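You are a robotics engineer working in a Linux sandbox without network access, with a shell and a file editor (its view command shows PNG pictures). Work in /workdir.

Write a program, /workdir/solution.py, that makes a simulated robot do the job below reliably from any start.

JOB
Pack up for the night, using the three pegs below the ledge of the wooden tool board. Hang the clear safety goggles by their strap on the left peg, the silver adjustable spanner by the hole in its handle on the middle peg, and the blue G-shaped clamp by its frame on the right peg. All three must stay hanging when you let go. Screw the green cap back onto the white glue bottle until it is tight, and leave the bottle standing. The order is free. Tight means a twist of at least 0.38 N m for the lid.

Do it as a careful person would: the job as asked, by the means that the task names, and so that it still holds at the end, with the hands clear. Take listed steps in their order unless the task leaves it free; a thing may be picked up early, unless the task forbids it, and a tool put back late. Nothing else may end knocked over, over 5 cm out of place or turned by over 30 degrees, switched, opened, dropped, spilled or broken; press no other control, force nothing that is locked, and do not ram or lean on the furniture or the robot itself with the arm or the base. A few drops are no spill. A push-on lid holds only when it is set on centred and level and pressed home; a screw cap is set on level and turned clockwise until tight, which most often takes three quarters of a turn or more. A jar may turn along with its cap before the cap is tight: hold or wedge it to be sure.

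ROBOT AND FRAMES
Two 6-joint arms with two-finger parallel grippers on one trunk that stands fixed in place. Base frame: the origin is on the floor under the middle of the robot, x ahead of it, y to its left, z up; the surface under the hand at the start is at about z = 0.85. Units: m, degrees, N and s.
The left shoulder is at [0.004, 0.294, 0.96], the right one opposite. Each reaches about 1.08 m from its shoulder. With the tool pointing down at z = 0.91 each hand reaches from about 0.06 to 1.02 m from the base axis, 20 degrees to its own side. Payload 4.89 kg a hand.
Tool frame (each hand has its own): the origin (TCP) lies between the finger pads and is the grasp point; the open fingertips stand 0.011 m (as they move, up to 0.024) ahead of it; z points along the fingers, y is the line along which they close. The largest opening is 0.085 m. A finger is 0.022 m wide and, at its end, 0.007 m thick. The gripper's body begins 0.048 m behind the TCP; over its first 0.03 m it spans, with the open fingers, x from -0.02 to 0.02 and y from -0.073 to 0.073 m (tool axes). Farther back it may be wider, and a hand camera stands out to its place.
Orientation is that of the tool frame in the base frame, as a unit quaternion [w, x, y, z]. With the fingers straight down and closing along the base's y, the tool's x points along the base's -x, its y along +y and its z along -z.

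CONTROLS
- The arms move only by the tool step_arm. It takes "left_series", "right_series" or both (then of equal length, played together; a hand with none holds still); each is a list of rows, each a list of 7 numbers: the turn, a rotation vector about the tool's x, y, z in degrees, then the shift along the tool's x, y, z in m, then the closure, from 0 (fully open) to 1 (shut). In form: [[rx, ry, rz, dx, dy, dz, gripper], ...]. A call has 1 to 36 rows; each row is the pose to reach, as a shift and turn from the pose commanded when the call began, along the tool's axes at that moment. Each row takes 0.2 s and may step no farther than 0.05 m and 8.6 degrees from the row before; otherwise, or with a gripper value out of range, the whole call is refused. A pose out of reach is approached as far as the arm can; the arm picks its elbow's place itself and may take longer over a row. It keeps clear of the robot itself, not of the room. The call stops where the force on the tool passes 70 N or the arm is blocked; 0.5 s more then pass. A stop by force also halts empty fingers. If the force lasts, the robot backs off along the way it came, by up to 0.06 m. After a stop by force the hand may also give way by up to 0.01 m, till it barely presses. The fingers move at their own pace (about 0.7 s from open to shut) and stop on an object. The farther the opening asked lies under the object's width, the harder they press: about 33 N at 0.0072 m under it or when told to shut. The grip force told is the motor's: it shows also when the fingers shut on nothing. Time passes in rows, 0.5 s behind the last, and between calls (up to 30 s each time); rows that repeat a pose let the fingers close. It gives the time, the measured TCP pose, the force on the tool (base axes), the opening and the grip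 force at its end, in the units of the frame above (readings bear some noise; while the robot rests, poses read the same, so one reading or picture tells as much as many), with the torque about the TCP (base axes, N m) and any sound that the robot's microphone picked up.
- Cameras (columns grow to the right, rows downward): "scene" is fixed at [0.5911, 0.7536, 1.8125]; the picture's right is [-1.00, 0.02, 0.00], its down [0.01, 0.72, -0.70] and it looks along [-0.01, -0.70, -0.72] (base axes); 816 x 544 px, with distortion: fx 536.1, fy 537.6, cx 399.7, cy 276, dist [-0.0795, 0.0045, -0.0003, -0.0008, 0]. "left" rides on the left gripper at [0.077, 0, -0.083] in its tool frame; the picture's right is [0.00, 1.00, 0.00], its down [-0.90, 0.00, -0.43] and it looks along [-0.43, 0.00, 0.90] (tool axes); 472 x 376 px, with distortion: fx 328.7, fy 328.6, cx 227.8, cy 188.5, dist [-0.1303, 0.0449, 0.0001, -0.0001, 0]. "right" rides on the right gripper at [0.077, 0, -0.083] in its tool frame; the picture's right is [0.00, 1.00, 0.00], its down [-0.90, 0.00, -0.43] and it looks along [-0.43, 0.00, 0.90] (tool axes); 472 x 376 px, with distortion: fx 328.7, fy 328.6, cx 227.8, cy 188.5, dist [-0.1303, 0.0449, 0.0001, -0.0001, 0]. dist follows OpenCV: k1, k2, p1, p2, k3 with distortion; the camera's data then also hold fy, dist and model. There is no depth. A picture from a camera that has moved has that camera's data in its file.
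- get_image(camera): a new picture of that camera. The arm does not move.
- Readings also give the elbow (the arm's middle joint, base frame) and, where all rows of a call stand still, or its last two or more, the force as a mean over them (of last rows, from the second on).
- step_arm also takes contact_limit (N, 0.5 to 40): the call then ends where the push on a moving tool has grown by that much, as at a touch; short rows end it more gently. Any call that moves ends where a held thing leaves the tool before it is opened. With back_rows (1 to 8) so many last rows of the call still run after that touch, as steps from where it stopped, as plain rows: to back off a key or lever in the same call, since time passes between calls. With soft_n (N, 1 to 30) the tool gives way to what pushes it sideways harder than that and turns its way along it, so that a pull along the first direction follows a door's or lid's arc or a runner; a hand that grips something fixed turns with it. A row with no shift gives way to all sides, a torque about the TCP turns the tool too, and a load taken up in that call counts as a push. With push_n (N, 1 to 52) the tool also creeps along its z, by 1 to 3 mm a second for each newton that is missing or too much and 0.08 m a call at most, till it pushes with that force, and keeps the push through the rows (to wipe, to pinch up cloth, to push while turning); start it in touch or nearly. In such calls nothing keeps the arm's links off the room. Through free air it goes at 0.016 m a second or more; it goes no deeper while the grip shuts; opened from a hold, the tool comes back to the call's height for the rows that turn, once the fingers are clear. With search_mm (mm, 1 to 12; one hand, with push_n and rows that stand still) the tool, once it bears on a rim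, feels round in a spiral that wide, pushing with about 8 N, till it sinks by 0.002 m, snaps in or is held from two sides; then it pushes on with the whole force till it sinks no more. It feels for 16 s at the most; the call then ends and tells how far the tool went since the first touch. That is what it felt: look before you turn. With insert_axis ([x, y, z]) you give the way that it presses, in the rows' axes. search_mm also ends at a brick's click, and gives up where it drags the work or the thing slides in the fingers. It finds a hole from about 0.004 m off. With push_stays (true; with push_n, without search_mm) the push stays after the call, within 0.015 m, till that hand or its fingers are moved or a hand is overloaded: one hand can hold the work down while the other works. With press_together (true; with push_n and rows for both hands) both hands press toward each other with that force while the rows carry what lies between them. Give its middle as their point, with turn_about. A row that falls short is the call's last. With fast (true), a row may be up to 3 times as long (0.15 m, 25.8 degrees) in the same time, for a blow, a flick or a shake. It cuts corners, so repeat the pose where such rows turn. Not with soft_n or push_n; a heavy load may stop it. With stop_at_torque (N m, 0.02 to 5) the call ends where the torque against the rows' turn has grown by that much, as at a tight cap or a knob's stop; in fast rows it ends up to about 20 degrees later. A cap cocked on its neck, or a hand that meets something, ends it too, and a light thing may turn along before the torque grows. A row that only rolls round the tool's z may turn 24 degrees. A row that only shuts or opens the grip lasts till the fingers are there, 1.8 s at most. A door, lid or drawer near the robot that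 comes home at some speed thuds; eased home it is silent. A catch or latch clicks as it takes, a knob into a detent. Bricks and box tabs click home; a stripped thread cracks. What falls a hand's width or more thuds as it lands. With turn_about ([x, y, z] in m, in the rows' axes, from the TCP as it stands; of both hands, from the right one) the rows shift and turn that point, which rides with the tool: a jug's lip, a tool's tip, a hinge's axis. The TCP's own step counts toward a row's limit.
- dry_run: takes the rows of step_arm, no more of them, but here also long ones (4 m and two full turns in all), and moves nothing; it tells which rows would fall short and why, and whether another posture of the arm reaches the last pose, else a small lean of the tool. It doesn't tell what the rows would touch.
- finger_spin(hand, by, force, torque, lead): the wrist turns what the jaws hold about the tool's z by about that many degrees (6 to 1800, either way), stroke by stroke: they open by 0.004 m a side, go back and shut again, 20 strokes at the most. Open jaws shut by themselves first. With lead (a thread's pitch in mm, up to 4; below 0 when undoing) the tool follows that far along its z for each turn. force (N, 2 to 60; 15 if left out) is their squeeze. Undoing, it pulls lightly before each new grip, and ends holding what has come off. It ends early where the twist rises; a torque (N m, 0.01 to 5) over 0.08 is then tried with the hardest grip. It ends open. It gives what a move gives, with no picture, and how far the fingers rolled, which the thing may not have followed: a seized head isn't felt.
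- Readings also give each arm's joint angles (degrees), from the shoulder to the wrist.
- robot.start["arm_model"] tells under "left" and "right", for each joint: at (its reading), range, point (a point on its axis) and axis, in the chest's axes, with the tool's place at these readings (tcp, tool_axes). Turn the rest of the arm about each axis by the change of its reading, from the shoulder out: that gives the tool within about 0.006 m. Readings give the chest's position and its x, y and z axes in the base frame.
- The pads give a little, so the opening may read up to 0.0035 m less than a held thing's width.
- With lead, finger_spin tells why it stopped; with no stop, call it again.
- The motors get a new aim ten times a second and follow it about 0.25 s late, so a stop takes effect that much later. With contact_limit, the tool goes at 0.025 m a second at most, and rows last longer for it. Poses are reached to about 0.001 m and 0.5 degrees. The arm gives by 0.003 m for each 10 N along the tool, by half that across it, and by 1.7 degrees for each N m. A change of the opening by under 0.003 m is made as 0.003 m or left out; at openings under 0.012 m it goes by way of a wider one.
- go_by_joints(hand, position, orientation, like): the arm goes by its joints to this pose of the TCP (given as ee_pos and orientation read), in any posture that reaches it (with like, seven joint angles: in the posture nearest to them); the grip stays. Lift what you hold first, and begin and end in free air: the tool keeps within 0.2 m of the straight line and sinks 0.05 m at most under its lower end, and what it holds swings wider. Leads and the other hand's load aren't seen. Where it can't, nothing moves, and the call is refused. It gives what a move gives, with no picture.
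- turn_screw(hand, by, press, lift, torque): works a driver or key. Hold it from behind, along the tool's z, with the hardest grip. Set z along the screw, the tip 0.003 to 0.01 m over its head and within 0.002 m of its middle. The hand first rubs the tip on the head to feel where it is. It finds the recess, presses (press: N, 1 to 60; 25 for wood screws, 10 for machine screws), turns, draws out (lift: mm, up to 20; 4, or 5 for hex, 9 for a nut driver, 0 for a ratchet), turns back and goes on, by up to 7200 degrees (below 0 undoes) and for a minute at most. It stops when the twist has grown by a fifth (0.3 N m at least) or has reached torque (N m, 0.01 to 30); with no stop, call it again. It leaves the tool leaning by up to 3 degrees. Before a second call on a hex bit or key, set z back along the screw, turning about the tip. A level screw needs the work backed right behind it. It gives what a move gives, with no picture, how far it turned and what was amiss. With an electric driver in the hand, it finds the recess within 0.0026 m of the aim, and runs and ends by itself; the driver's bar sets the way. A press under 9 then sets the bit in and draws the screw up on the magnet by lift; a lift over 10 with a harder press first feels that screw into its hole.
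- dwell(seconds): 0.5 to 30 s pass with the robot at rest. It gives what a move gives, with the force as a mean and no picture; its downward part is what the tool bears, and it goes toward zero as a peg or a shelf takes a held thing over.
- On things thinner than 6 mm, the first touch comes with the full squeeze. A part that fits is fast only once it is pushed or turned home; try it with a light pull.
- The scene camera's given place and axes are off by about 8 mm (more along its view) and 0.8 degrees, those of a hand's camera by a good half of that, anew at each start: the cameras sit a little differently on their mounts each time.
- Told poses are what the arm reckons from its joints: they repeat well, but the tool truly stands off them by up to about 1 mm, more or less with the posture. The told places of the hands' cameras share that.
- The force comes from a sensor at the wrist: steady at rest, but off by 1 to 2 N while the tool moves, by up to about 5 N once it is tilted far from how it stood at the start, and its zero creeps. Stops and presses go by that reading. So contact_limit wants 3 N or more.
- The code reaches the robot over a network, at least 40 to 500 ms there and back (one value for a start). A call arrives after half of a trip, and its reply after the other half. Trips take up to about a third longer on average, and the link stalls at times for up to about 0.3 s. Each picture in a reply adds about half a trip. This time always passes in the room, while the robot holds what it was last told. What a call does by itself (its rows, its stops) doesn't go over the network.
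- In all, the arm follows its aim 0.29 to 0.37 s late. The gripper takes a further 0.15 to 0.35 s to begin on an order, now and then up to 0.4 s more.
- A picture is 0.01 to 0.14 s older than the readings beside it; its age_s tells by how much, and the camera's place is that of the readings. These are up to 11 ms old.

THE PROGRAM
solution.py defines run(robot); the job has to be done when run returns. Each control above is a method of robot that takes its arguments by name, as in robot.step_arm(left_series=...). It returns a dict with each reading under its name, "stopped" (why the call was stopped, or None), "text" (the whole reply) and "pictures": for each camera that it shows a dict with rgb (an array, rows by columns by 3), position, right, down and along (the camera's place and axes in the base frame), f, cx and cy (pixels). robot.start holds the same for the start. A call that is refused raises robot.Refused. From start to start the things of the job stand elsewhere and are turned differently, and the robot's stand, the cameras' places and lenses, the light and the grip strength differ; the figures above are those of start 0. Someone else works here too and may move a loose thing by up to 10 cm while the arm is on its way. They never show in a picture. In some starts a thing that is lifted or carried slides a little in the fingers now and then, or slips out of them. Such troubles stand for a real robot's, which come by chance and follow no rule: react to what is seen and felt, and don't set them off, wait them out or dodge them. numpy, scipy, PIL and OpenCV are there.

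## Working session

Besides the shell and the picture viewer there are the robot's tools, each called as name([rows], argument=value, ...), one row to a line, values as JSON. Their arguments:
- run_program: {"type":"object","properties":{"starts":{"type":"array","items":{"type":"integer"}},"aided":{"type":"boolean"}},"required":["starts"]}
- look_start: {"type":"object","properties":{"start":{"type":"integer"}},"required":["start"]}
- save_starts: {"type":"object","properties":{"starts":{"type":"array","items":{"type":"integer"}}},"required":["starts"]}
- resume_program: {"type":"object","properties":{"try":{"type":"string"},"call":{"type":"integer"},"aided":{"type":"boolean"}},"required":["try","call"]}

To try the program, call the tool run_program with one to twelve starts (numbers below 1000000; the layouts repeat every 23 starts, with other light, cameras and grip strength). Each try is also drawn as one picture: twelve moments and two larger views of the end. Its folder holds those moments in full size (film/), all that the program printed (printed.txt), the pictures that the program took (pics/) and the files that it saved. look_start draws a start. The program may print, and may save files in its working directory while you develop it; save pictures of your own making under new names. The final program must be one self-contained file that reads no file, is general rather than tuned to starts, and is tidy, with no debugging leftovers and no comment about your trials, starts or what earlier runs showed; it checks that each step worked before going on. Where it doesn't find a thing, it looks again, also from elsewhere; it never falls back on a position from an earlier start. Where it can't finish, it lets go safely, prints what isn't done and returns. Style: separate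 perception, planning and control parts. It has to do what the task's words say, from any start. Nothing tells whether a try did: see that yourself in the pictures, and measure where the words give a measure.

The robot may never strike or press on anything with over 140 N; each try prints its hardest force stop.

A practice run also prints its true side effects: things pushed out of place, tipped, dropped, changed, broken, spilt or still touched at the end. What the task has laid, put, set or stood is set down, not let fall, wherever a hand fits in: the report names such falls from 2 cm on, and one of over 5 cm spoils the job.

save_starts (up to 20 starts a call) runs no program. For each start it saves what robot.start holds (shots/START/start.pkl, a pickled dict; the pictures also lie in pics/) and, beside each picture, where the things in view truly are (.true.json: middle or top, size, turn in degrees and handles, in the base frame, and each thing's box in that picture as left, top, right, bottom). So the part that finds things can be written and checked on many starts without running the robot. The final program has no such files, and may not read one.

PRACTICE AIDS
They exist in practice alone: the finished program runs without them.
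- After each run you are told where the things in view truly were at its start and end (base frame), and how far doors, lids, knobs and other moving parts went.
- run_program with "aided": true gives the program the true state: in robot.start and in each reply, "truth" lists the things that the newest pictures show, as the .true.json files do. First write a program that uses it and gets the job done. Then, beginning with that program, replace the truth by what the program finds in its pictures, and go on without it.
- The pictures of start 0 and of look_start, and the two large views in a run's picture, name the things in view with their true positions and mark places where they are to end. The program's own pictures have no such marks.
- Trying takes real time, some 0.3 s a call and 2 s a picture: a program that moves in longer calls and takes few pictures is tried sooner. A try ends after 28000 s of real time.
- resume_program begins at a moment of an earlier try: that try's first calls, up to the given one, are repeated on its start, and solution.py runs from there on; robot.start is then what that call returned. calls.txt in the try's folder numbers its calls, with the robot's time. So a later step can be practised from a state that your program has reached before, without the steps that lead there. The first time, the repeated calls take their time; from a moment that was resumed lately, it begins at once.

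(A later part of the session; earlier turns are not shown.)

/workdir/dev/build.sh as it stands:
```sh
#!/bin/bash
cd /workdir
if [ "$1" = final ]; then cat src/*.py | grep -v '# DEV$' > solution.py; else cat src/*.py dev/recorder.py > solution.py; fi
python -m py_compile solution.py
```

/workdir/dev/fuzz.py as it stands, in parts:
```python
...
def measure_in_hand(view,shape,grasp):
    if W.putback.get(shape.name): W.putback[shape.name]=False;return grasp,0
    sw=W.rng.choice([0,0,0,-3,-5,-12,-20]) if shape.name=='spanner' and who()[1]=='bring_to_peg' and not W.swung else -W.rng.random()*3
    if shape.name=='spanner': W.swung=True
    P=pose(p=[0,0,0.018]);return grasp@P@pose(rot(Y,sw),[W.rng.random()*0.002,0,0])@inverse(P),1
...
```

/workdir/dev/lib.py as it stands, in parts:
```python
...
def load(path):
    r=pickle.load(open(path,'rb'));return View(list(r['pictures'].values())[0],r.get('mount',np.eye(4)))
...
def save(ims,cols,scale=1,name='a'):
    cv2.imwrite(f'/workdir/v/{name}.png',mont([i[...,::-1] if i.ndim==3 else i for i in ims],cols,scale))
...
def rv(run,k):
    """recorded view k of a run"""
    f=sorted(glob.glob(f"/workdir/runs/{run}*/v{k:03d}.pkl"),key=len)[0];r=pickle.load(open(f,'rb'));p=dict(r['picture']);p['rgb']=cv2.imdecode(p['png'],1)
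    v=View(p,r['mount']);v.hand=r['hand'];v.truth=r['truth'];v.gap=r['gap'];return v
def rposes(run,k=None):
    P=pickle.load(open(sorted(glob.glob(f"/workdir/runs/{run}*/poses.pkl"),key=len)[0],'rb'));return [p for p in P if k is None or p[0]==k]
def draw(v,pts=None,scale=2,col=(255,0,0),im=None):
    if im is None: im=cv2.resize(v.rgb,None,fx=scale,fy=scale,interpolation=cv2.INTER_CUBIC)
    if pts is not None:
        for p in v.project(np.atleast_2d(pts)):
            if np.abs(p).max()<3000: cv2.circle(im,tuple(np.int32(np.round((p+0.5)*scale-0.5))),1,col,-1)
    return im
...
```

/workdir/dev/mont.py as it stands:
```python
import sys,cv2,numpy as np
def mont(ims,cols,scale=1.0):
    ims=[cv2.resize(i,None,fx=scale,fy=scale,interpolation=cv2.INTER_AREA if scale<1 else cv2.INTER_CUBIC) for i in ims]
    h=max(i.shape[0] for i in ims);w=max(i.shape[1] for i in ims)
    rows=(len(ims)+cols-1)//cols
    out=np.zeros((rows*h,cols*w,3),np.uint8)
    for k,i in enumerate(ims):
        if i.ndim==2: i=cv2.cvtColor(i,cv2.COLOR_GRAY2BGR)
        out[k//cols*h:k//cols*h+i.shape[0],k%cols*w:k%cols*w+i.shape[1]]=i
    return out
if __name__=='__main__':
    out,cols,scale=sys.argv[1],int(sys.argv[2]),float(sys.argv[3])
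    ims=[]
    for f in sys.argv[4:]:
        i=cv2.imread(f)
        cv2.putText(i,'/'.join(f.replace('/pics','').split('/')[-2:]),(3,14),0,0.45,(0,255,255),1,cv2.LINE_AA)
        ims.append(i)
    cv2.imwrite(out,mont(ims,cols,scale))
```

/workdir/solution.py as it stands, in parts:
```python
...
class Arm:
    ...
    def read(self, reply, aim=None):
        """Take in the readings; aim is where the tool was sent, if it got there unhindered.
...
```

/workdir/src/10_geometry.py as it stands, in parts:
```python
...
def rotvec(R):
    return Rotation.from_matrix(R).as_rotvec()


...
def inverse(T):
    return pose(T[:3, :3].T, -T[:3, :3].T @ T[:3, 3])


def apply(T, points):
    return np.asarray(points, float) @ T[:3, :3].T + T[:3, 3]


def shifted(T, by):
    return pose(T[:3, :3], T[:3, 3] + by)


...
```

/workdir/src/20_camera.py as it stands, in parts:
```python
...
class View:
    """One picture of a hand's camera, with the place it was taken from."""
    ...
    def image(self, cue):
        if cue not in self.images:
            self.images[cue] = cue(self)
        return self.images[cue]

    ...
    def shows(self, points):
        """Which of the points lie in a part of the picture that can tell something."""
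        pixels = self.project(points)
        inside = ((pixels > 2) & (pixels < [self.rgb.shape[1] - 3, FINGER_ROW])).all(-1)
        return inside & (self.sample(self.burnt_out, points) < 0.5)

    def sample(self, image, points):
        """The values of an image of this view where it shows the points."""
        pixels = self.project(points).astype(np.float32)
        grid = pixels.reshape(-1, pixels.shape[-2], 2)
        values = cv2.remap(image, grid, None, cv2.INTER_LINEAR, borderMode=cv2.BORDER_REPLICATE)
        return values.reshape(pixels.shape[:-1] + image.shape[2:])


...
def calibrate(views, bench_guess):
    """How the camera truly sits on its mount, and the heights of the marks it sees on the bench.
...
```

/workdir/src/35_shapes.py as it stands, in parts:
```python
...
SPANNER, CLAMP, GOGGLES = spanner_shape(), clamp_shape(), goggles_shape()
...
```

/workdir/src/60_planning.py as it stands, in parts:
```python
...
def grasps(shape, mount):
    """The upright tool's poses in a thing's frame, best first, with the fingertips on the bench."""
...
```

View /workdir/runs/036_start1204/film.png

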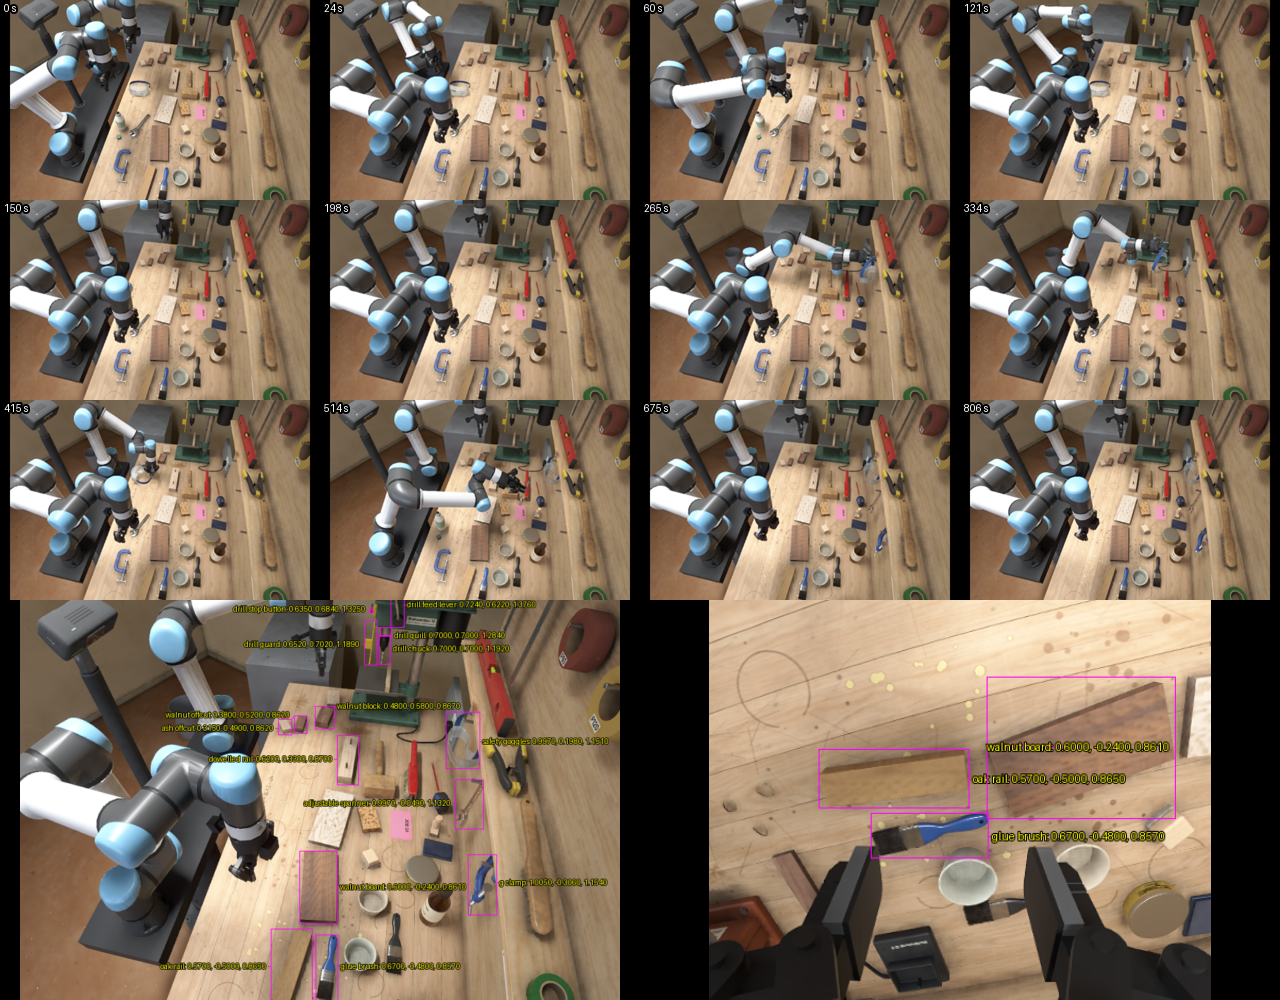

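```bash
cd /workdir; ls runs/036_start1204; ls runs/036_start1204/pics | wc -l; ls runs/036_start1204/pics | grep png | tr '\n' ' '; sed -n 38,175p runs/036_start1204/calls.txt | cut -c1-110 | awk '{printf "%s | ",$0} NR%3==0{print ""}' | cut -c1-330; cat dev/lib.py
```

```text
calls.txt
film
film.png
pics
printed.txt
solution.py
192
000_left.png 000_right.png 000_scene.png 004_left.png 006_left.png 009_left.png 012_left.png 014_left.png 017_left.png 019_left.png 022_left.png 024_left.png 030_right.png 032_right.png 035_right.png 038_right.png 040_right.png 043_right.png 045_right.png 048_right.png 050_right.png 057_left.png 059_left.png 062_left.png 076_left.png 078_left.png 080_left.png 083_left.png 085_left.png 087_left.png 090_left.png 094_right.png 096_right.png 098_right.png 100_right.png 105_left.png 107_left.png 110_left.png 120_left.png 124_left.png 126_left.png 138_left.png 140_left.png 152_left.png 154_left.png 166_left.png 170_left.png 173_left.png 178_left.png 180_left.png 182_left.png 184_left.png 186_left.png 190_right.png 192_right.png 194_right.png 196_right.png 201_left.png 203_left.png 205_left.png 215_left.png 218_left.png 220_left.png 232_left.png 236_right.png 239_right.png 241_right.png 243_right.png 253_right.png 259_right.png 261_right.png 263_right.png 265_right.png 267_right.png 269_right.png 278_right.png 282_right.png 284_right.png 286_right.png 297_right.png 299_right.png 311_right.png 314_right.png 315_right.png 319_right.png 321_right.png 334_right.png 337_right.png 339_right.png 341_right.png 353_right.png 356_right.png 358_right.png 363_right.png 367_right.png 392_right.png 38 77.8 s step_arm | 39 78.1 s get_image | 40 84.2 s step_arm | 
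41 85.6 s step_arm | 42 121.0 s step_arm | 43 122.3 s step_arm | 
44 122.7 s get_image | 45 125.4 s step_arm | 46 125.8 s get_image | 
47 128.1 s step_arm | 48 128.4 s get_image | 49 131.5 s step_arm | 
50 133.9 s step_arm | 51 135.2 s step_arm | 52 137.0 s step_arm | 
53 139.0 s step_arm | 54 142.4 s step_arm | 55 144.4 s step_arm | 
56 145.7 s step_arm | 57 147.5 s step_arm | 58 150.0 s step_arm | 
59 150.3 s get_image | 60 152.5 s step_arm | 61 152.9 s get_image | 
62 154.9 s step_arm | 63 155.3 s get_image | 64 160.8 s step_arm | 
65 161.2 s get_image | 66 163.4 s step_arm | 67 163.7 s get_image | 
68 166.8 s step_arm | 69 167.1 s get_image | 70 169.3 s step_arm | 
71 169.7 s get_image | 72 175.6 s step_arm | 73 178.7 s step_arm | 
74 179.1 s get_image | 75 181.3 s step_arm | 76 181.6 s get_image | 
77 184.7 s step_arm | 78 185.1 s get_image | 79 187.5 s step_arm | 
80 187.9 s get_image | 81 198.1 s step_arm | 82 202.7 s step_arm | 
83 203.9 s step_arm | 84 204.4 s get_image | 85 207.1 s step_arm | 
86 207.5 s get_image | 87 209.7 s step_arm | 88 210.1 s get_image | 
89 213.3 s step_arm | 90 216.0 s step_arm | 91 217.2 s step_arm | 
92 218.8 s step_arm | 93 220.7 s step_arm | 94 224.1 s step_arm | 
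95 228.8 s step_arm | 96 230.0 s step_arm | 97 230.4 s get_image | 
98 237.9 s step_arm | 99 239.1 s step_arm | 100 239.5 s get_image | 
101 245.8 s step_arm | 102 246.3 s get_image | 103 251.5 s step_arm | 
104 257.9 s step_arm | 105 259.8 s step_arm | 106 265.0 s step_arm | 
107 267.1 s step_arm | 108 268.2 s step_arm | 109 272.7 s step_arm | 
110 274.0 s step_arm | 111 275.1 s step_arm | 112 275.6 s get_image | 
113 278.4 s step_arm | 114 278.8 s get_image | 115 280.5 s step_arm | 
116 287.1 s step_arm | 117 289.0 s step_arm | 118 294.2 s step_arm | 
119 296.2 s step_arm | 120 297.4 s step_arm | 121 301.8 s step_arm | 
122 303.1 s step_arm | 123 304.3 s step_arm | 124 304.7 s get_image | 
125 307.4 s step_arm | 126 307.8 s get_image | 127 309.4 s step_arm | 
128 316.1 s step_arm | 129 317.9 s step_arm | 130 319.4 s step_arm | 
131 321.0 s step_arm | 132 323.2 s step_arm | 133 325.9 s step_arm | 
134 327.9 s step_arm | 135 329.1 s step_arm | 136 331.5 s dwell | 
137 331.9 s get_image | 138 333.9 s step_arm | 139 336.3 s dwell | 
140 336.6 s get_image | 141 338.8 s step_arm | 142 341.2 s dwell | 
143 341.6 s get_image | 144 343.4 s step_arm | 145 345.0 s step_arm | 
146 352.7 s step_arm | 147 353.1 s get_image | 148 361.5 s step_arm | 
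149 361.9 s get_image | 150 364.1 s step_arm | 151 364.6 s get_image | 
152 367.6 s step_arm | 153 367.9 s get_image | 154 370.1 s step_arm | 
155 370.5 s get_image | 156 373.4 s step_arm | 157 376.7 s step_arm | 
158 377.1 s get_image | 159 379.3 s step_arm | 160 379.6 s get_image | 
161 382.7 s step_arm | 162 383.1 s get_image | 163 385.3 s step_arm | 
164 385.7 s get_image | 165 393.1 s step_arm | 166 397.2 s step_arm | 
167 398.4 s step_arm | 168 398.8 s get_image | 169 401.4 s step_arm | 
170 401.9 s get_image | 171 404.2 s step_arm | 172 404.6 s get_image | 
173 407.7 s step_arm | 174 410.2 s step_arm | 175 411.5 s step_arm | 
import glob,pickle,sys,json,os,time
sys.path.insert(0,'/workdir/dev')
from mont import mont
for f in sorted(glob.glob('/workdir/src/[0-9]*.py')): exec(compile(open(f).read(),f,'exec'))
np.set_printoptions(precision=4,suppress=True,linewidth=200)
def load(path):
    r=pickle.load(open(path,'rb'));return View(list(r['pictures'].values())[0],r.get('mount',np.eye(4)))
SURV=[0,1,2,3,5,7,9,10,14,16,17,22]
def truth(s):
    out={}
    for c in ('scene','left','right'):
        for o in json.load(open(f'/workdir/shots/{s%23}/pics/000_{c}.true.json'))['things']: out[o['name']]=o
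    return out
def save(ims,cols,scale=1,name='a'):
    cv2.imwrite(f'/workdir/v/{name}.png',mont([i[...,::-1] if i.ndim==3 else i for i in ims],cols,scale))
CAL=pickle.load(open('/workdir/dev/calib006.pkl','rb'))
def sviews(s,kind='b',hands=HANDS):
    out=[]
    for h in hands:
        for f in sorted(glob.glob(f'/workdir/runs/006_start{s}/{h}_{kind}?.pkl')):
            v=load(f);v.mount=CAL[(s,h)][0];out.append(v)
    return out
def true_pose(t,name):
    if name=='cap':
        o=t.get('lid');return None if o is None or o['centre'][2]>0.87 else pose(p=[*o['centre'][:2],0.85])
    o=t[{'spanner':'adjustable spanner','clamp':'g clamp','goggles':'safety goggles','bottle':'glue bottle'}[name]]
    O=pose(rot(Z,o['yaw']),[*o['centre'][:2],0.85])
    return O@{'spanner':pose(rot(Z,180),[-0.093,0,0.005]),'clamp':pose(p=[0.0685,0.0105,0.01]),'goggles':pose(rot(Z,90),[0,0.07,0.01]),'bottle':np.eye(4)}[name]
def err(T,G):
    if G is None: return '-'
    D=inverse(G)@T;return '%5.1f %5.1f %5.1f %6.1f'%(*(D[:3,3]*1000),np.degrees(np.arctan2(D[1,0],D[0,0])))
def room_shift(s):
    st=pickle.load(open(f'/workdir/shots/{s%23}/start.pkl','rb'));t=truth(s)
    for n,y in (('left',.25),('middle',0),('right',-.25)):
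        if n+' peg' in t:
            m=t[n+' peg'].get('top',t[n+' peg'].get('centre'));return round(m[0]-1.01,2),round(m[1]-y,2)
    if 'lid' in t and t['lid']['centre'][2]<0.87: return round(t['lid']['centre'][0]-0.33,2),round(t['lid']['centre'][1]+0.2,2)
    return {4:(0,0)}.get(s%23,(0,0))
def rv(run,k):
    """recorded view k of a run"""
    f=sorted(glob.glob(f"/workdir/runs/{run}*/v{k:03d}.pkl"),key=len)[0];r=pickle.load(open(f,'rb'));p=dict(r['picture']);p['rgb']=cv2.imdecode(p['png'],1)
    v=View(p,r['mount']);v.hand=r['hand'];v.truth=r['truth'];v.gap=r['gap'];return v
def rposes(run,k=None):
    P=pickle.load(open(sorted(glob.glob(f"/workdir/runs/{run}*/poses.pkl"),key=len)[0],'rb'));return [p for p in P if k is None or p[0]==k]
def draw(v,pts=None,scale=2,col=(255,0,0),im=None):
    if im is None: im=cv2.resize(v.rgb,None,fx=scale,fy=scale,interpolation=cv2.INTER_CUBIC)
    if pts is not None:
        for p in v.project(np.atleast_2d(pts)):
            if np.abs(p).max()<3000: cv2.circle(im,tuple(np.int32(np.round((p+0.5)*scale-0.5))),1,col,-1)
    return im
def crop(v,im,pt,half,scale):
    c=np.int32((v.project(pt)+0.5)*scale);im=cv2.copyMakeBorder(im,half,half,half,half,cv2.BORDER_CONSTANT);c=np.clip(c,0,[im.shape[1]-2*half,im.shape[0]-2*half]);return im[c[1]:c[1]+2*half,c[0]:c[0]+2*half]
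def show(run,ks,cols=3,scale=1):
    ims=[]
    for k in ks:
        v=rv(run,k);im=draw(v,None,2)
        for _,what,name,T in rposes(run,k):
            if isinstance(name,str) and name in SHAPES: draw(v,apply(T,SHAPES[name].outline.points),2,im=im)
        cv2.putText(im,str(k),(5,30),0,1,(255,255,0),2);ims.append(im)
    save(ims,cols,scale/2)
TN={'spanner':'adjustable spanner','clamp':'g clamp','goggles':'safety goggles','bottle':'glue bottle','cap':'lid'}
def vtruth(v): return {o['name']:o for o in (v.truth or []) if not(o['name']=='lid' and o['centre'][0]>0.8)}
def notes(run,what,name):
    return [(k,T) for k,w,n,T in rposes(run) if w==what and isinstance(n,str) and n==name]
```

```bash
cd /workdir && python3 - <<'EOF'
import cv2,sys
sys.path.insert(0,'dev')
from mont import mont
ks=[62,76,78,90,105,107,110,120,124,126,138,140,152,154,166,170,173,178,180,182]
ims=[]
for k in ks:
    im=cv2.imread(f'runs/036_start1204/pics/{k:03d}_left.png');cv2.putText(im,str(k),(5,30),0,1,(0,255,255),2);ims.append(im)
cv2.imwrite('v/a.png',mont(ims,5,0.8))
EOF
```

```text
(no output)
```

View /workdir/v/a.png

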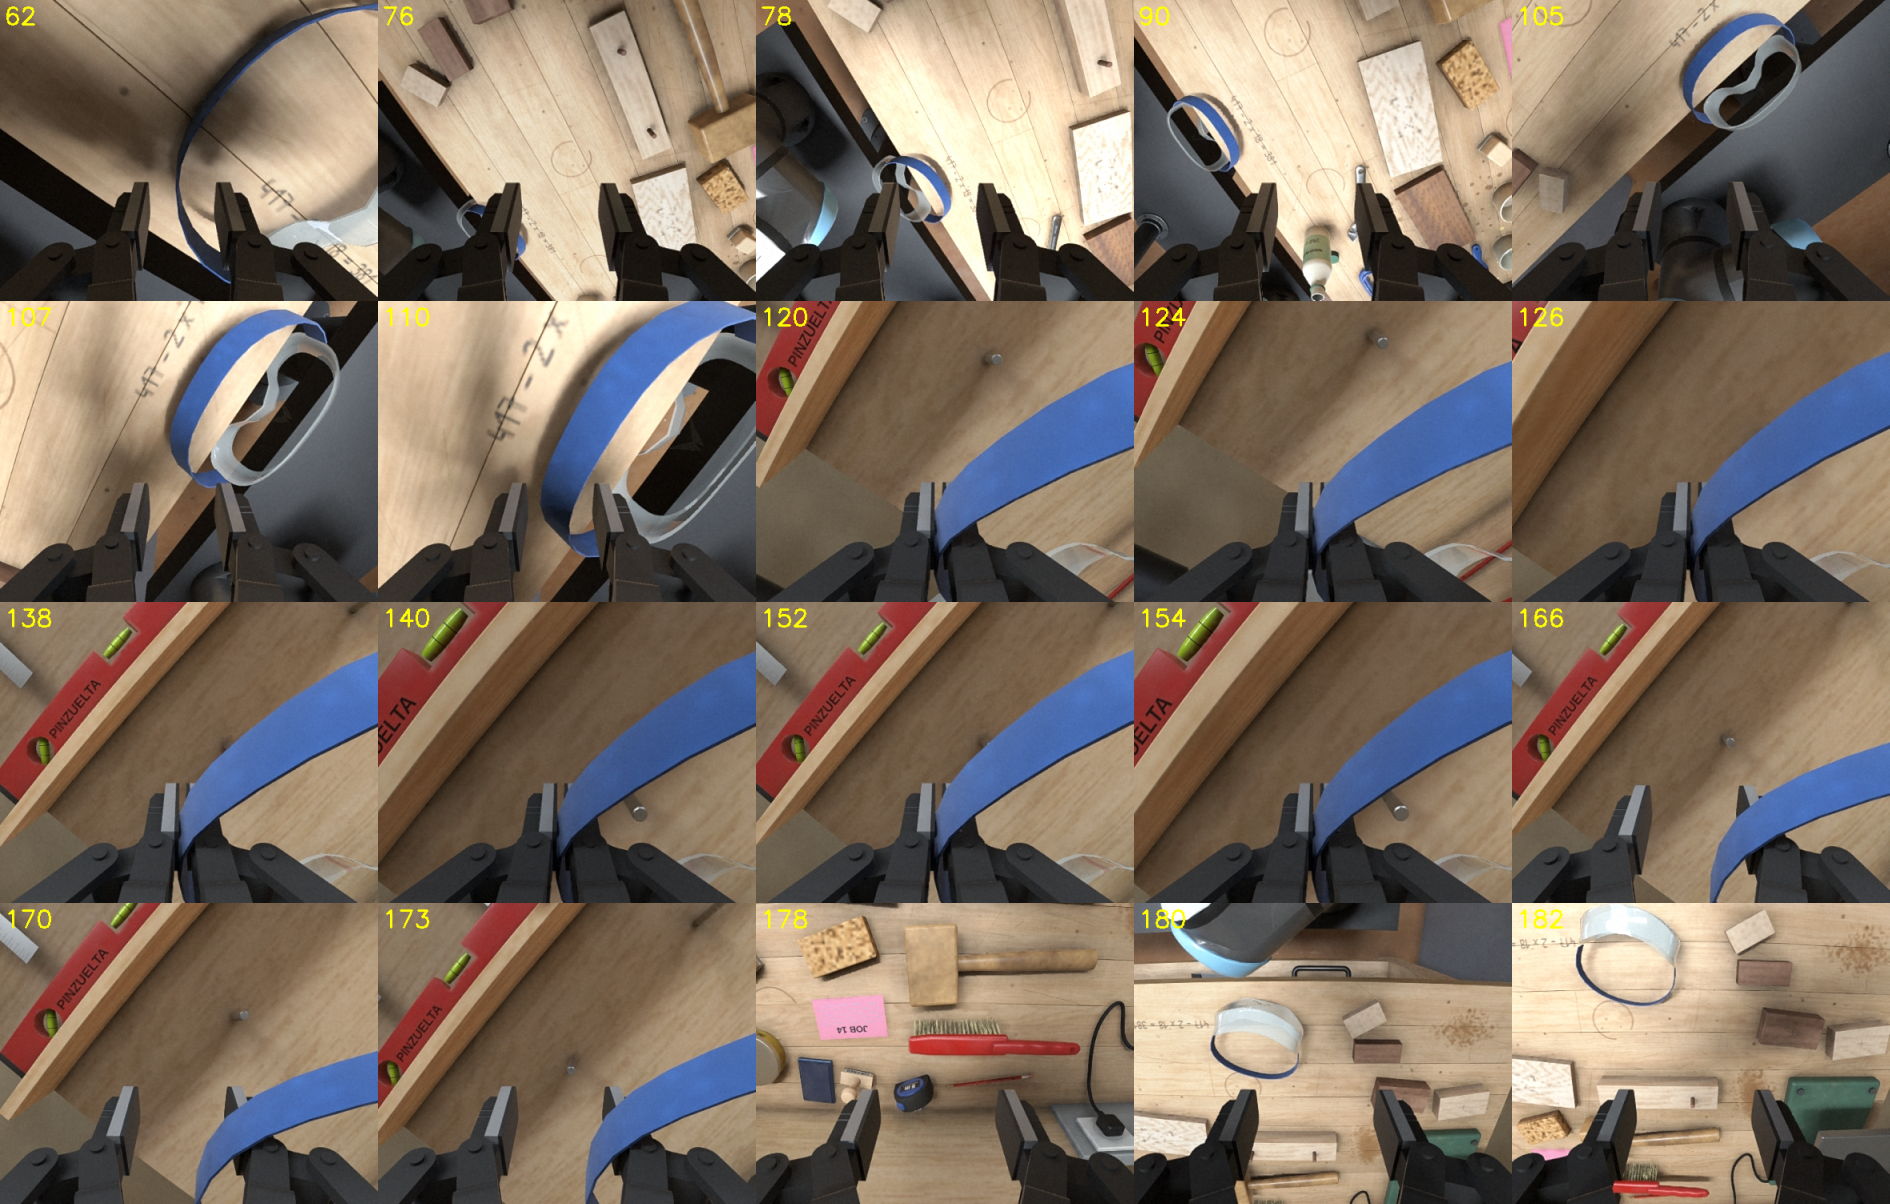

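```bash
cd /workdir && for n in goggles spanner clamp cap bottle; do echo "$n: $(grep -l "$n slipped" runs/0{15,16,21,27,31,32,33,35,36}_*/printed.txt | sed 's/runs.//;s/.printed.txt//' | tr '\n' ' ')"; done; ls -d runs/0{15,16,21,27,31,32,33,35,36}_* | wc -l; cat dev/fault.py dev/mkfault.py dev/recorder.py
```

```text
goggles: 031_start792 036_start1036 036_start1204 
spanner: 032_start840 033_start697 033_start864 036_start1132 
clamp: 027_start318 027_start487 031_start792 032_start984 035_start715 035_start717 
cap: 031_start696 031_start816 
bottle: 
106


# fault injection (development only)
FAULTS = __FAULTS__
_run = run
def run(robot):
    key = round(float(robot.start["pictures"]["scene"]["position"][2]), 4), round(float(robot.start["pictures"]["scene"]["f"]), 1)
    only, faults = FAULTS[key]; faults = list(faults); print(only, faults)
    hang, close, take, move, turn = Job.hang, Job.close_bottle, Arm.take, Arm.move, Job.turn_cap
    Job.hang = lambda s, name: hang(s, name) if name in only else None
    Job.close_bottle = lambda s: close(s) if "cap" in only else None
    def nxt(kind, name):
        for f in faults:
            if f[0] == kind and f[1] == name: faults.remove(f); return f
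    def take2(s, load, opening=0.0):
        f = s.T[2, 3] < 0.9 and nxt("grip", load.shape.name)
        if f: s.move(s.T @ pose(p=[0, 0, 0.018]) @ pose(rot(Y, f[4]), [f[2], 0, -f[3]]) @ pose(p=[0, 0, -0.018]))
        take(s, load, opening)
    def move2(s, *stops, step=0.03):
        f = s.load and step == 0.025 and nxt("drop", s.load.shape.name)
        if f:
            move(s, shifted(s.T, (f[2] - 0.03) * Z), step=step)
            if len(f) > 3: move(s, shifted(s.T, np.array(f[3])) @ pose(rot(Y, f[4])))
            load, s.load = s.load, None; s.grip(s.gap + 0.006); s.robot.dwell(seconds=1.0); s.load = load; s.grip(0)
        move(s, *stops, step=step)
    def turn2(s, arm, degrees, step, **o):
        r = turn(s, arm, degrees, step, **o)
        if o and nxt("turn", "cap"): raise Setback("injected")
        return r
    Arm.take, Arm.move, Job.turn_cap = take2, move2, turn2
    init = Job.__init__
    def init2(s, r):
        init(s, r); s.aim_offsets = itertools.chain([np.array(f[2]) for f in faults if f[0] == "aim"], s.aim_offsets)
    Job.__init__ = init2
    _run(robot)
import pickle,sys,os
F=eval(open('/workdir/dev/faults.txt').read());D={}
for s,f in F.items():
    p=pickle.load(open(f'/workdir/shots/{s}/start.pkl','rb'))['pictures']['scene'];D[round(float(p['position'][2]),4),round(float(p['f']),1)]=f
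os.system('/workdir/dev/build.sh')
open('/workdir/solution.py','a').write(open('/workdir/dev/fault.py').read().replace('__FAULTS__',repr(D)))
print(list(F))


import pickle, time
np.set_printoptions(precision=4, suppress=True, linewidth=250)
class Recorder:
    NAMES = ("safety goggles", "adjustable spanner", "g clamp", "glue bottle", "lid")
    def __init__(s, robot):
        s.r = robot; s.start = robot.start; s.Refused = robot.Refused; s.n = 0; s.k = 0; s.t = 0; s.f = open("log.txt", "w"); s.known = {}; s.poses = []; s.t0 = time.time()
        s.see(robot.start)
    def see(s, r):
        s.t = r.get("time_s", s.t)
        for o in r.get("truth") or []:
            if o["name"] in s.NAMES and not (o["name"] == "lid" and o["centre"][0] > 0.85 and o["centre"][2] > 1.0):
                v = np.r_[np.array(o["centre"]) * 1000, o["yaw"], o["tilt"]]
                if o["name"] not in s.known or np.abs(v - s.known[o["name"]]).max() > 2.5:
                    s.known[o["name"]] = v; s.note("   truth", o["name"], v)
    def __getattr__(s, name):
        def call(**kw):
            r = getattr(s.r, name)(**kw); s.n += 1; s.see(r); s.last = r
            if name == "get_image": s.pic = r
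            if r.get("stopped") and "changed by as much" not in r["stopped"]: s.note("   stopped", r["stopped"][:150])
            for k in r:
                if "sound" in k or "heard" in k: s.note("   sound", r[k])
            return r
        return call
    def keep(s, view, arm):
        s.k += 1
        p = dict(s.pic["pictures"][arm.hand]); p["png"] = cv2.imencode(".png", p.pop("rgb"))[1]
        pickle.dump(dict(picture=p, mount=arm.mount, hand=arm.hand, truth=s.pic.get("truth"), gap=arm.gap), open(f"v{s.k:03d}.pkl", "wb"))
    def note(s, *a, T=None, loud=False):
        line = f"c{s.n} t{s.t:.0f} v{s.k} " + " ".join(f"{x:.4f}" if isinstance(x, float) else str(x).replace("array", "").replace("\n", "") for x in a)
        if T is not None:
            line += f" @{T[:3, 3]} {np.degrees(np.arctan2(T[1, 0], T[0, 0])):.1f}"
            s.poses.append((s.k, a[0], a[1], T)); pickle.dump(s.poses, open("poses.pkl", "wb"))
        print(line, file=s.f, flush=True)
        if loud: print(line[:150])
```

```bash
cd /workdir && python3 - <<'EOF'
import glob,re
for d in sorted(glob.glob('runs/0[1-3][0-9]_*')):
    try: L=open(d+'/log.txt').read().split('\n')
    except: continue
    src=open(d+'/solution.py').read()
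    if 'FAULTS' in src: continue
    C={int(l.split()[0]):float(l.split()[1]) for l in open(d+'/calls.txt') if l[0].isdigit()}
    took=0
    for i,l in enumerate(L):
        if ' took ' in l: took=int(l.split()[0][1:])
        if 'slipped' in l:
            c=int(l.split()[0][1:]);st=[x for x in L[max(0,i-3):i] if 'stopped' in x]
            print(d[5:],l.split()[5],'calls after take',c-took,[round(C[k]-C[k-1],1) for k in range(took+1,c+1)][:8],st[-1][20:140] if st else '')
EOF
```

```text
014_start9 spanner calls after take 2 [1.6, 3.4] ped stopped in row 12 (left hand): the held thing left the tool; the commanded pose is now the measured one
014_start9 spanner calls after take 3 [1.5, 3.2, 1.6] pped stopped in row 5 (right hand): the held thing left the tool; the commanded pose is now the measured one
014_start9 spanner calls after take 34 [1.5, 3.1, 6.0, 5.7, 1.6, 0.9, 0.2, 6.6] pped stopped in row 4 (right hand): the held thing left the tool; the commanded pose is now the measured one
015_start8 goggles calls after take 1 [1.5] 
021_start265 spanner calls after take 2 [1.8, 1.8] ped stopped in row 5 (left hand): the held thing left the tool; the commanded pose is now the measured one
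021_start265 spanner calls after take 2 [1.8, 2.3] pped stopped in row 7 (left hand): the held thing left the tool; the commanded pose is now the measured one
021_start265 spanner calls after take 1 [2.1] pped stopped in row 4 (left hand): the held thing left the tool; the commanded pose is now the measured one
021_start269 goggles calls after take 11 [1.5, 3.2, 4.2, 0.9, 0.1, 2.1, 0.1, 1.1] ped stopped in row 21 (left hand): the held thing left the tool; the commanded pose is now the measured one
027_start318 clamp calls after take 2 [1.6, 0.6] pped stopped in row 1 (right hand): the held thing left the tool; the commanded pose is now the measured one
027_start487 clamp calls after take 2 [1.6, 2.5] pped stopped in row 9 (right hand): the held thing left the tool; the commanded pose is now the measured one
031_start696 cap calls after take 1 [1.6] pped stopped in row 4 (right hand): the held thing left the tool; the commanded pose is now the measured one
031_start792 goggles calls after take 2 [1.5, 1.5] ped stopped in row 5 (left hand): the held thing left the tool; the commanded pose is now the measured one
031_start792 clamp calls after take 2 [1.5, 1.3] pped stopped in row 4 (right hand): the held thing left the tool; the commanded pose is now the measured one
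031_start816 cap calls after take 1 [1.7] opped stopped in row 4 (right hand): the held thing left the tool; the commanded pose is now the measured one
032_start840 spanner calls after take 1 [1.7] ped stopped in row 4 (left hand): the held thing left the tool; the commanded pose is now the measured one
032_start984 clamp calls after take 1 [1.7] pped stopped in row 4 (right hand): the held thing left the tool; the commanded pose is now the measured one
033_start697 spanner calls after take 1 [1.4] ped stopped in row 4 (left hand): the held thing left the tool; the commanded pose is now the measured one
033_start864 spanner calls after take 2 [1.6, 1.4] ped stopped in row 4 (right hand): the held thing left the tool; the commanded pose is now the measured one
034_start701 clamp calls after take 1 [1.7] ped stopped in row 4 (right hand): the held thing left the tool; the commanded pose is now the measured one
035_start715 clamp calls after take 1 [2.0] pped stopped in row 4 (right hand): the held thing left the tool; the commanded pose is now the measured one
035_start715 clamp calls after take 1 [2.2] pped stopped in row 4 (right hand): the held thing left the tool; the commanded pose is now the measured one
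035_start717 clamp calls after take 2 [1.7, 1.5] pped stopped in row 4 (right hand): the held thing left the tool; the commanded pose is now the measured one
```

```bash
cd /workdir && for d in $(grep -l FAULTS runs/*/solution.py | xargs -n1 dirname); do if grep -q "'drop', 'goggles'" $d/printed.txt; then echo "$d $(head -1 $d/printed.txt | cut -c1-150)"; grep "truth safety" $d/log.txt | awk '{print $1,$7,$8,$9,$10,$11,$12}' | tr -d '[]' | awk '$4<960' | head -5 | tr '\n' '|'; echo; tail -1 $d/printed.txt | cut -c1-100; fi; done; grep "truth safety" runs/031_start792/log.txt | head -5; grep "truth safety" runs/015_start8/log.txt | head -4; python3 -c "
import json;print([o for o in json.load(open('shots/0/pics/000_scene.true.json'))['things'] if 'goggles' in o['name']])"
```

```text
runs/026_start205 ['goggles'] [('drop', 'goggles', 0.3), ('drop', 'goggles', 0.3, (0.08, 0, 0), -30)]
c0 411. 253. 887. -14. 1. |c54 412. 251. 916. -13. 1. |c56 218. 294. 922. -86. 147. |c57 228. 299. 914. -75. 157. |c61 223. 300. 851. -77. 125. |
Not done: hanging the goggles: there is no sign of the goggles
runs/030_start221 ['goggles'] [('drop', 'goggles', 0.1), ('drop', 'goggles', 0.2)]
c0 349. 249. 887. 40. 1. |c53 349. 247. 916. 38. 1. |c55 306. 253. 888. 48. 1. |c89 303. 254. 887. 46. 1. |c90 303. 254. 917. 46. 1. |
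Not done: hanging the goggles: the fingers did not come down on the bench round the goggles
runs/030_start222 ['goggles'] [('drop', 'goggles', 0.15), ('drop', 'goggles', 0.22)]
c0 324. 248. 887. -70. 1. |c53 323. 247. 917. -70. 1. |c55 184. 192. 929. -95. 102. |c56 117. 198. 876. 180. 90. |
Not done: hanging the goggles: there is no sign of the goggles
runs/030_start223 ['goggles'] [('drop', 'goggles', 0.2), ('drop', 'goggles', 0.12)]
c0  373. 110. 887. -100. 1.|c45 386. 55. 887. -90. 0. |c46 386. 52. 887. -88. 0. |c47 390. 33. 887. -87. 1. |c64 392. 30. 887. -84. 0. |
Not done: hanging the goggles: the fingers did not come down on the bench round the goggles
runs/030_start224 ['goggles'] [('drop', 'goggles', 0.18), ('drop', 'goggles', 0.18)]
c0 412. 319. 887. 53. 1. |c45 423. 265. 887. 48. 1. |c65 423. 263. 917. 46. 1. |c67 393. 267. 887. 6. 1. |c90 392. 266. 919. 5. 1. |
Not done: hanging the goggles: there is no sign of the goggles
runs/030_start226 ['goggles'] [('drop', 'goggles', 0.25), ('drop', 'goggles', 0.08)]
c0  350. 324. 887. -121. 1.|c52  348. 328. 887. -124. 1.|c53  347. 328. 916. -124. 1.|c55  403. 540. 880. -166. 168.|c56  402. 544. 878. -168. 166.|
Not done: hanging the goggles: the fingers did not come down on the bench round the goggles
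runs/030_start228 ['goggles'] [('drop', 'goggles', 0.13), ('drop', 'goggles', 0.16)]
c0 411. 253. 887. -14. 1. |c54 412. 251. 916. -14. 1. |c56 417. 264. 887. -28. 1. |c79 415. 265. 917. -29. 0. |c81 491. 291. 887. -18. 1. |
Done.
runs/030_start229 ['goggles'] [('drop', 'goggles', 0.22), ('drop', 'goggles', 0.2)]
c0 310. 266. 887. 57. 1. |c52 311. 270. 888. 60. 1. |c53 311. 269. 917. 60. 1. |c55 138. 220. 860. 11. 34. |c56 140. 223. 858. 12. 34. |
Not done: hanging the goggles: there is no sign of the goggles
runs/030_start231 ['goggles'] [('drop', 'goggles', 0.16), ('drop', 'goggles', 0.25)]
c0 351. 278. 887. 47. 1. |c53 353. 277. 917. 47. 1. |c55 409. 267. 929. 92. 88. |c56 413. 241. 928. 93. 89. |
Not done: hanging the goggles: there is no sign of the goggles
c0 t0 v0    truth safety goggles [288. 277. 887. -63.   1.]
c45 t107 v19    truth safety goggles [345. 280. 887. -65.   0.]
c46 t107 v19    truth safety goggles [348. 280. 887. -65.   1.]
c65 t132 v26    truth safety goggles [347. 279. 917. -65.   1.]
c66 t134 v26    truth safety goggles [376. 319. 887. -75.   1.]
c0 t0 v0    truth safety goggles [364. 188. 887.   5.   1.]
c66 t133 v24    truth safety goggles [363. 184. 887.   1.   0.]
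c67 t135 v24    truth safety goggles [362. 184. 917.   1.   1.]
c68 t138 v24    truth safety goggles [ 360.  182. 1201.    1.    4.]
[{'name': 'safety goggles', 'centre': [0.344, 0.216, 0.887], 'size': [0.164, 0.159, 0.076], 'yaw': -92.0, 'tilt': 1, 'foot_top_z': [0.849, 0.926], 'box': [477, 370, 565, 450]}]
```

```bash
cd /workdir && cat runs/036_start1204/pics/120_left.json; cat >> dev/lib.py <<'EOF'
def pv(run,k,hand,mount=np.eye(4)):
    """a view from the pics folder of a run"""
    f=f'/workdir/runs/{run}/pics/{k:03d}_{hand}';p=json.load(open(f+'.json'));p['rgb']=cv2.imread(f+'.png')[...,::-1].copy();return View(p,mount)
def pmount(run,hand):
    ks=sorted(int(os.path.basename(f)[:3]) for f in glob.glob(f'/workdir/runs/{run}/pics/*_{hand}.png'))[4:10]
    return calibrate([pv(run,k,hand) for k in ks],0.85)[0]
EOF
cat > /tmp/t.py <<'EOF'
exec(open('/workdir/dev/lib.py').read())
run='036_start1204';M=pmount(run,'left');print(M[:3,3])
ims=[]
for gi in (0,1):
  g=shifted(grasps(GOGGLES,M)[gi],0.002*Z)
  for k in (120,124,126,138,140,152,154):
    v=pv(run,k,'left',M);g2,share=measure_in_hand(v,GOGGLES,g);D=inverse(g)@g2
    print(gi,k,round(share,2),D[:3,3],np.degrees(rotvec(D[:3,:3])));g=g2
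    if k in(120,124,140) : ims.append(draw(v,apply(v.tool@inverse(g2),GOGGLES.outline.points)))
for r in ('035_start713','035_start716','035_start730'):
    v=rv(r,22);T=[p[3] for p in rposes(r,22) if p[1]=='inhand'][0];ims.append(draw(v,apply(T,GOGGLES.outline.points)))
save(ims,3,0.5)
EOF
python3 /tmp/t.py
```

```text
{"position": [0.7258, 0.2169, 1.2741], "right": [0.0268, -0.6056, -0.7953], "down": [-0.4014, 0.7221, -0.5634], "along": [0.9156, 0.3343, -0.2238], "f": 328.7, "cx": 227.8, "cy": 188.5, "fy": 328.6, "dist": [-0.1303, 0.0449, 0.0001, -0.0001, 0], "model": "radial", "age_s": 0.036}[-0.0015  0.0003 -0.0058]
0 120 0.6 [ 0.0077 -0.0029  0.0082] [-0.0694 -9.8007 -1.7283]
0 124 0.56 [ 0.0053 -0.0012  0.0015] [-0.1835 15.9754 -1.4215]
0 126 0.8 [ 0.0331  0.0021 -0.0095] [ 0.051   6.2484 -2.3468]
0 138 0.87 [-0.0011 -0.0013  0.0025] [-0.0308  1.6488  0.979 ]
0 140 0.87 [-0.0011  0.0001  0.0001] [ 0.0446 -0.9144 -0.0053]
0 152 0.87 [-0.0023 -0.0013  0.0025] [-0.0347  1.3143  0.9959]
0 154 0.87 [-0.0005  0.0003 -0.0003] [ 0.0586 -1.1921 -0.1857]
1 120 0.2 [0.0174 0.0006 0.0037] [ 0.0913 -9.754  -0.3936]
1 124 0.22 [ 0.0044  0.0003 -0.0039] [-0.1842 24.6177 -1.0788]
1 126 0.1 [-0.0078 -0.0009 -0.0008] [ 0.0029  0.3359 -0.4299]
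1 138 0.25 [-0.0008  0.001  -0.0006] [ -0.     -24.7548   0.1629]
1 140 0.3 [ 0.0009 -0.0016 -0.0039] [ 0.0376 25.1423 -0.0879]
1 152 0.25 [ 0.0251 -0.0002 -0.0131] [ 0.2592 27.5055  1.5109]
1 154 0.25 [0.0055 0.0008 0.0007] [  0.2807 -23.8778  -1.1251]
```

View /workdir/v/a.png

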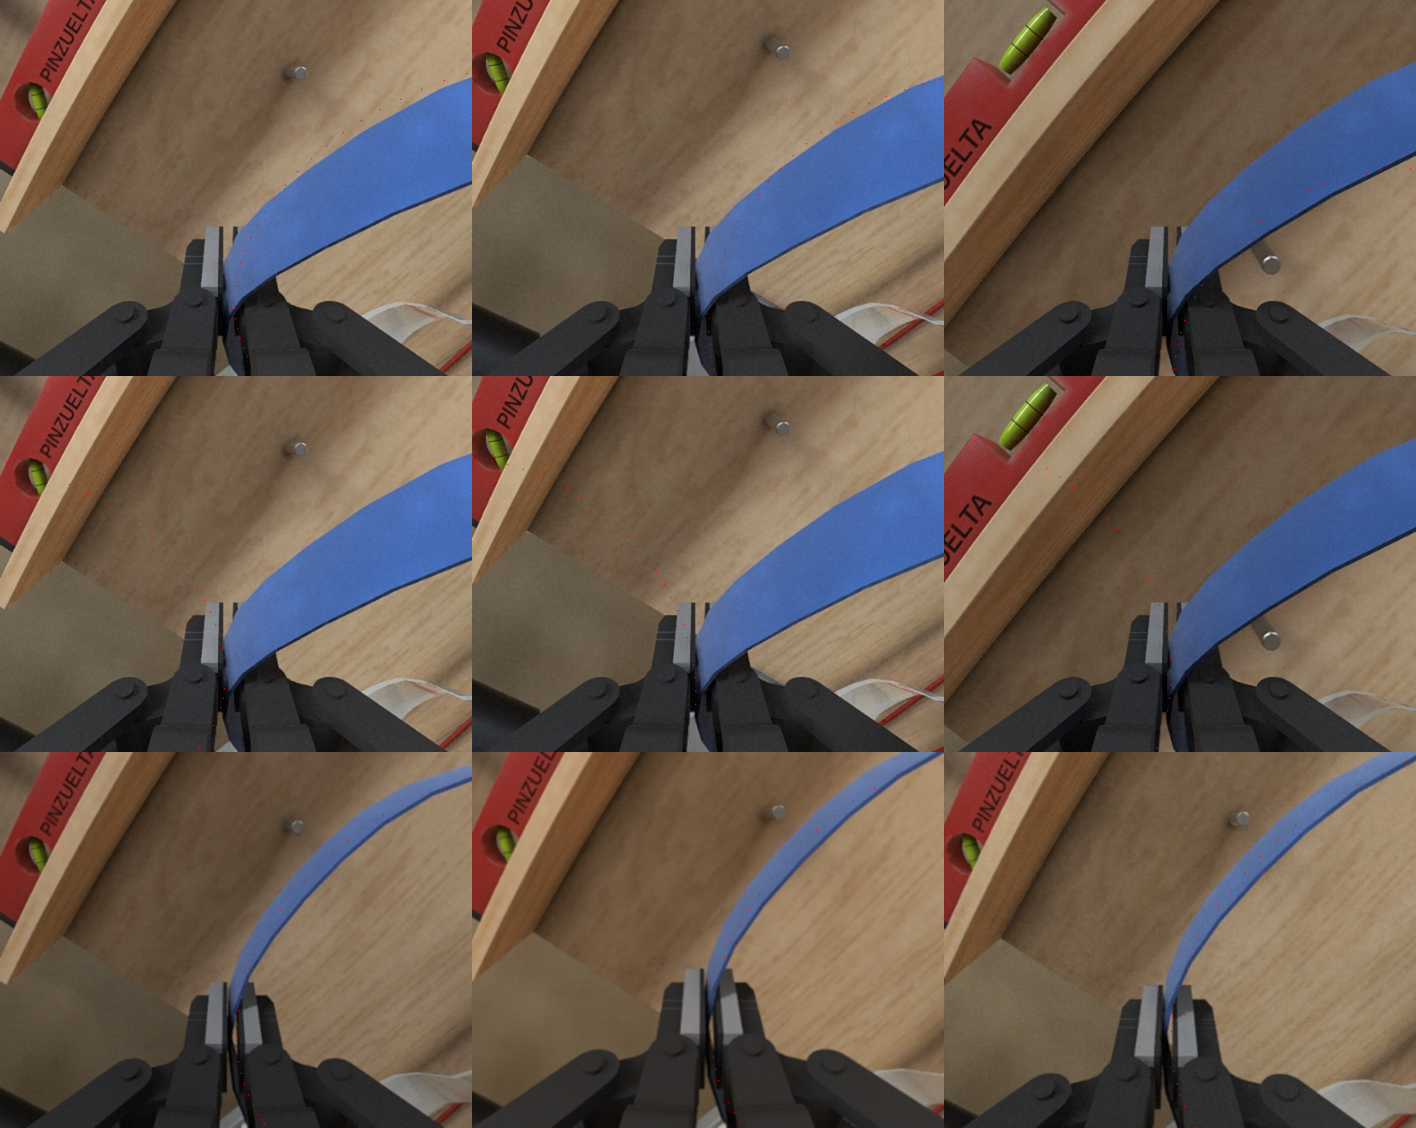

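```bash
cd /workdir && cat > /tmp/t.py <<'EOF'
exec(open('/workdir/dev/lib.py').read())
def strap_share(view, T, a=0.004,b=0.012):
    strap = GOGGLES.outline
    across = a * strap.outward - b * Z
    middle, *sides = (view.sample(view.image(coolness), apply(T, strap.points + side * across)) for side in (0, 1, -1))
    shown = view.shows(apply(T, strap.points))
    return (shown & (middle > np.max(sides, 0) + 0.2)).sum() / max(shown.sum(), 15)
run='036_start1204';M=pmount(run,'left')
g=shifted(grasps(GOGGLES,M)[0],0.002*Z)
for k in (120,124,126,138,140,152,154):
    v=pv(run,k,'left',M);g,share=measure_in_hand(v,GOGGLES,g);print(k,round(share,2),round(strap_share(v,v.tool@inverse(g)),2),end=' | ')
print()
R=[]
for d in sorted(glob.glob('runs/0[23][0-9]_*/poses.pkl')):
    r=d.split('/')[1]
    if r[:3] in('036',): continue
    sh={int(l.split()[2][1:]):float(l.split()[5]) for l in open(f'runs/{r}/log.txt') if ' inhand goggles' in l}
    for k,w,n,T in pickle.load(open(d,'rb')):
        if w=='inhand' and n=='goggles':
            try: v=rv(r,k)
            except Exception as e: continue
            R.append((round(strap_share(v,T),2),sh[k],r,k))
R.sort();print(len(R),np.percentile([r[0] for r in R],[5,25,50]));print(R[:24])
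EOF
python3 /tmp/t.py 2>&1 | sed 's/np.float64//g'; for n in spanner clamp goggles; do echo $n $(grep -h " inhand $n" runs/0{21,27,31,32,33,34,35}_*/log.txt | awk '{print $6}' | sort -n | head -8); done
```

```text
120 0.6 0.0 | 124 0.56 0.0 | 126 0.8 0.0 | 138 0.87 0.0 | 140 0.87 0.0 | 152 0.87 0.0 | 154 0.87 0.0 | 
214 [0.89 0.94 1.  ]
[((0.6), 1.0, '033_start697', 22), ((0.76), 0.9412, '031_start600', 22), ((0.83), 0.9444, '031_start552', 28), ((0.83), 1.0, '032_start984', 22), ((0.84), 1.0, '032_start888', 22), ((0.84), 1.0, '033_start960', 22), ((0.87), 1.0, '031_start600', 23), ((0.87), 1.0, '031_start600', 24), ((0.88), 1.0, '031_start672', 24), ((0.89), 1.0, '021_start265', 27), ((0.89), 1.0, '027_start347', 22), ((0.89), 1.0, '031_start624', 22), ((0.89), 1.0, '032_start888', 23), ((0.89), 1.0, '032_start888', 24), ((0.89), 1.0, '032_start960', 22), ((0.89), 1.0, '032_start960', 23), ((0.89), 1.0, '032_start960', 24), ((0.89), 1.0, '033_start960', 23), ((0.89), 1.0, '033_start960', 24), ((0.93), 0.9333, '027_start318', 23), ((0.93), 0.9333, '027_start318', 24), ((0.93), 0.9333, '031_start816', 22), ((0.93), 0.9333, '031_start816', 23), ((0.93), 0.9333, '031_start816', 24)]
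spanner 0.6944 0.7222 0.7500 0.8333 0.8889 0.8889 0.8889 0.9167
clamp 0.8727 0.8909 0.8909 0.9250 0.9250 0.9286 0.9322 0.9322
goggles 0.9333 0.9333 0.9333 0.9333 0.9333 0.9333 0.9333 0.9333
```

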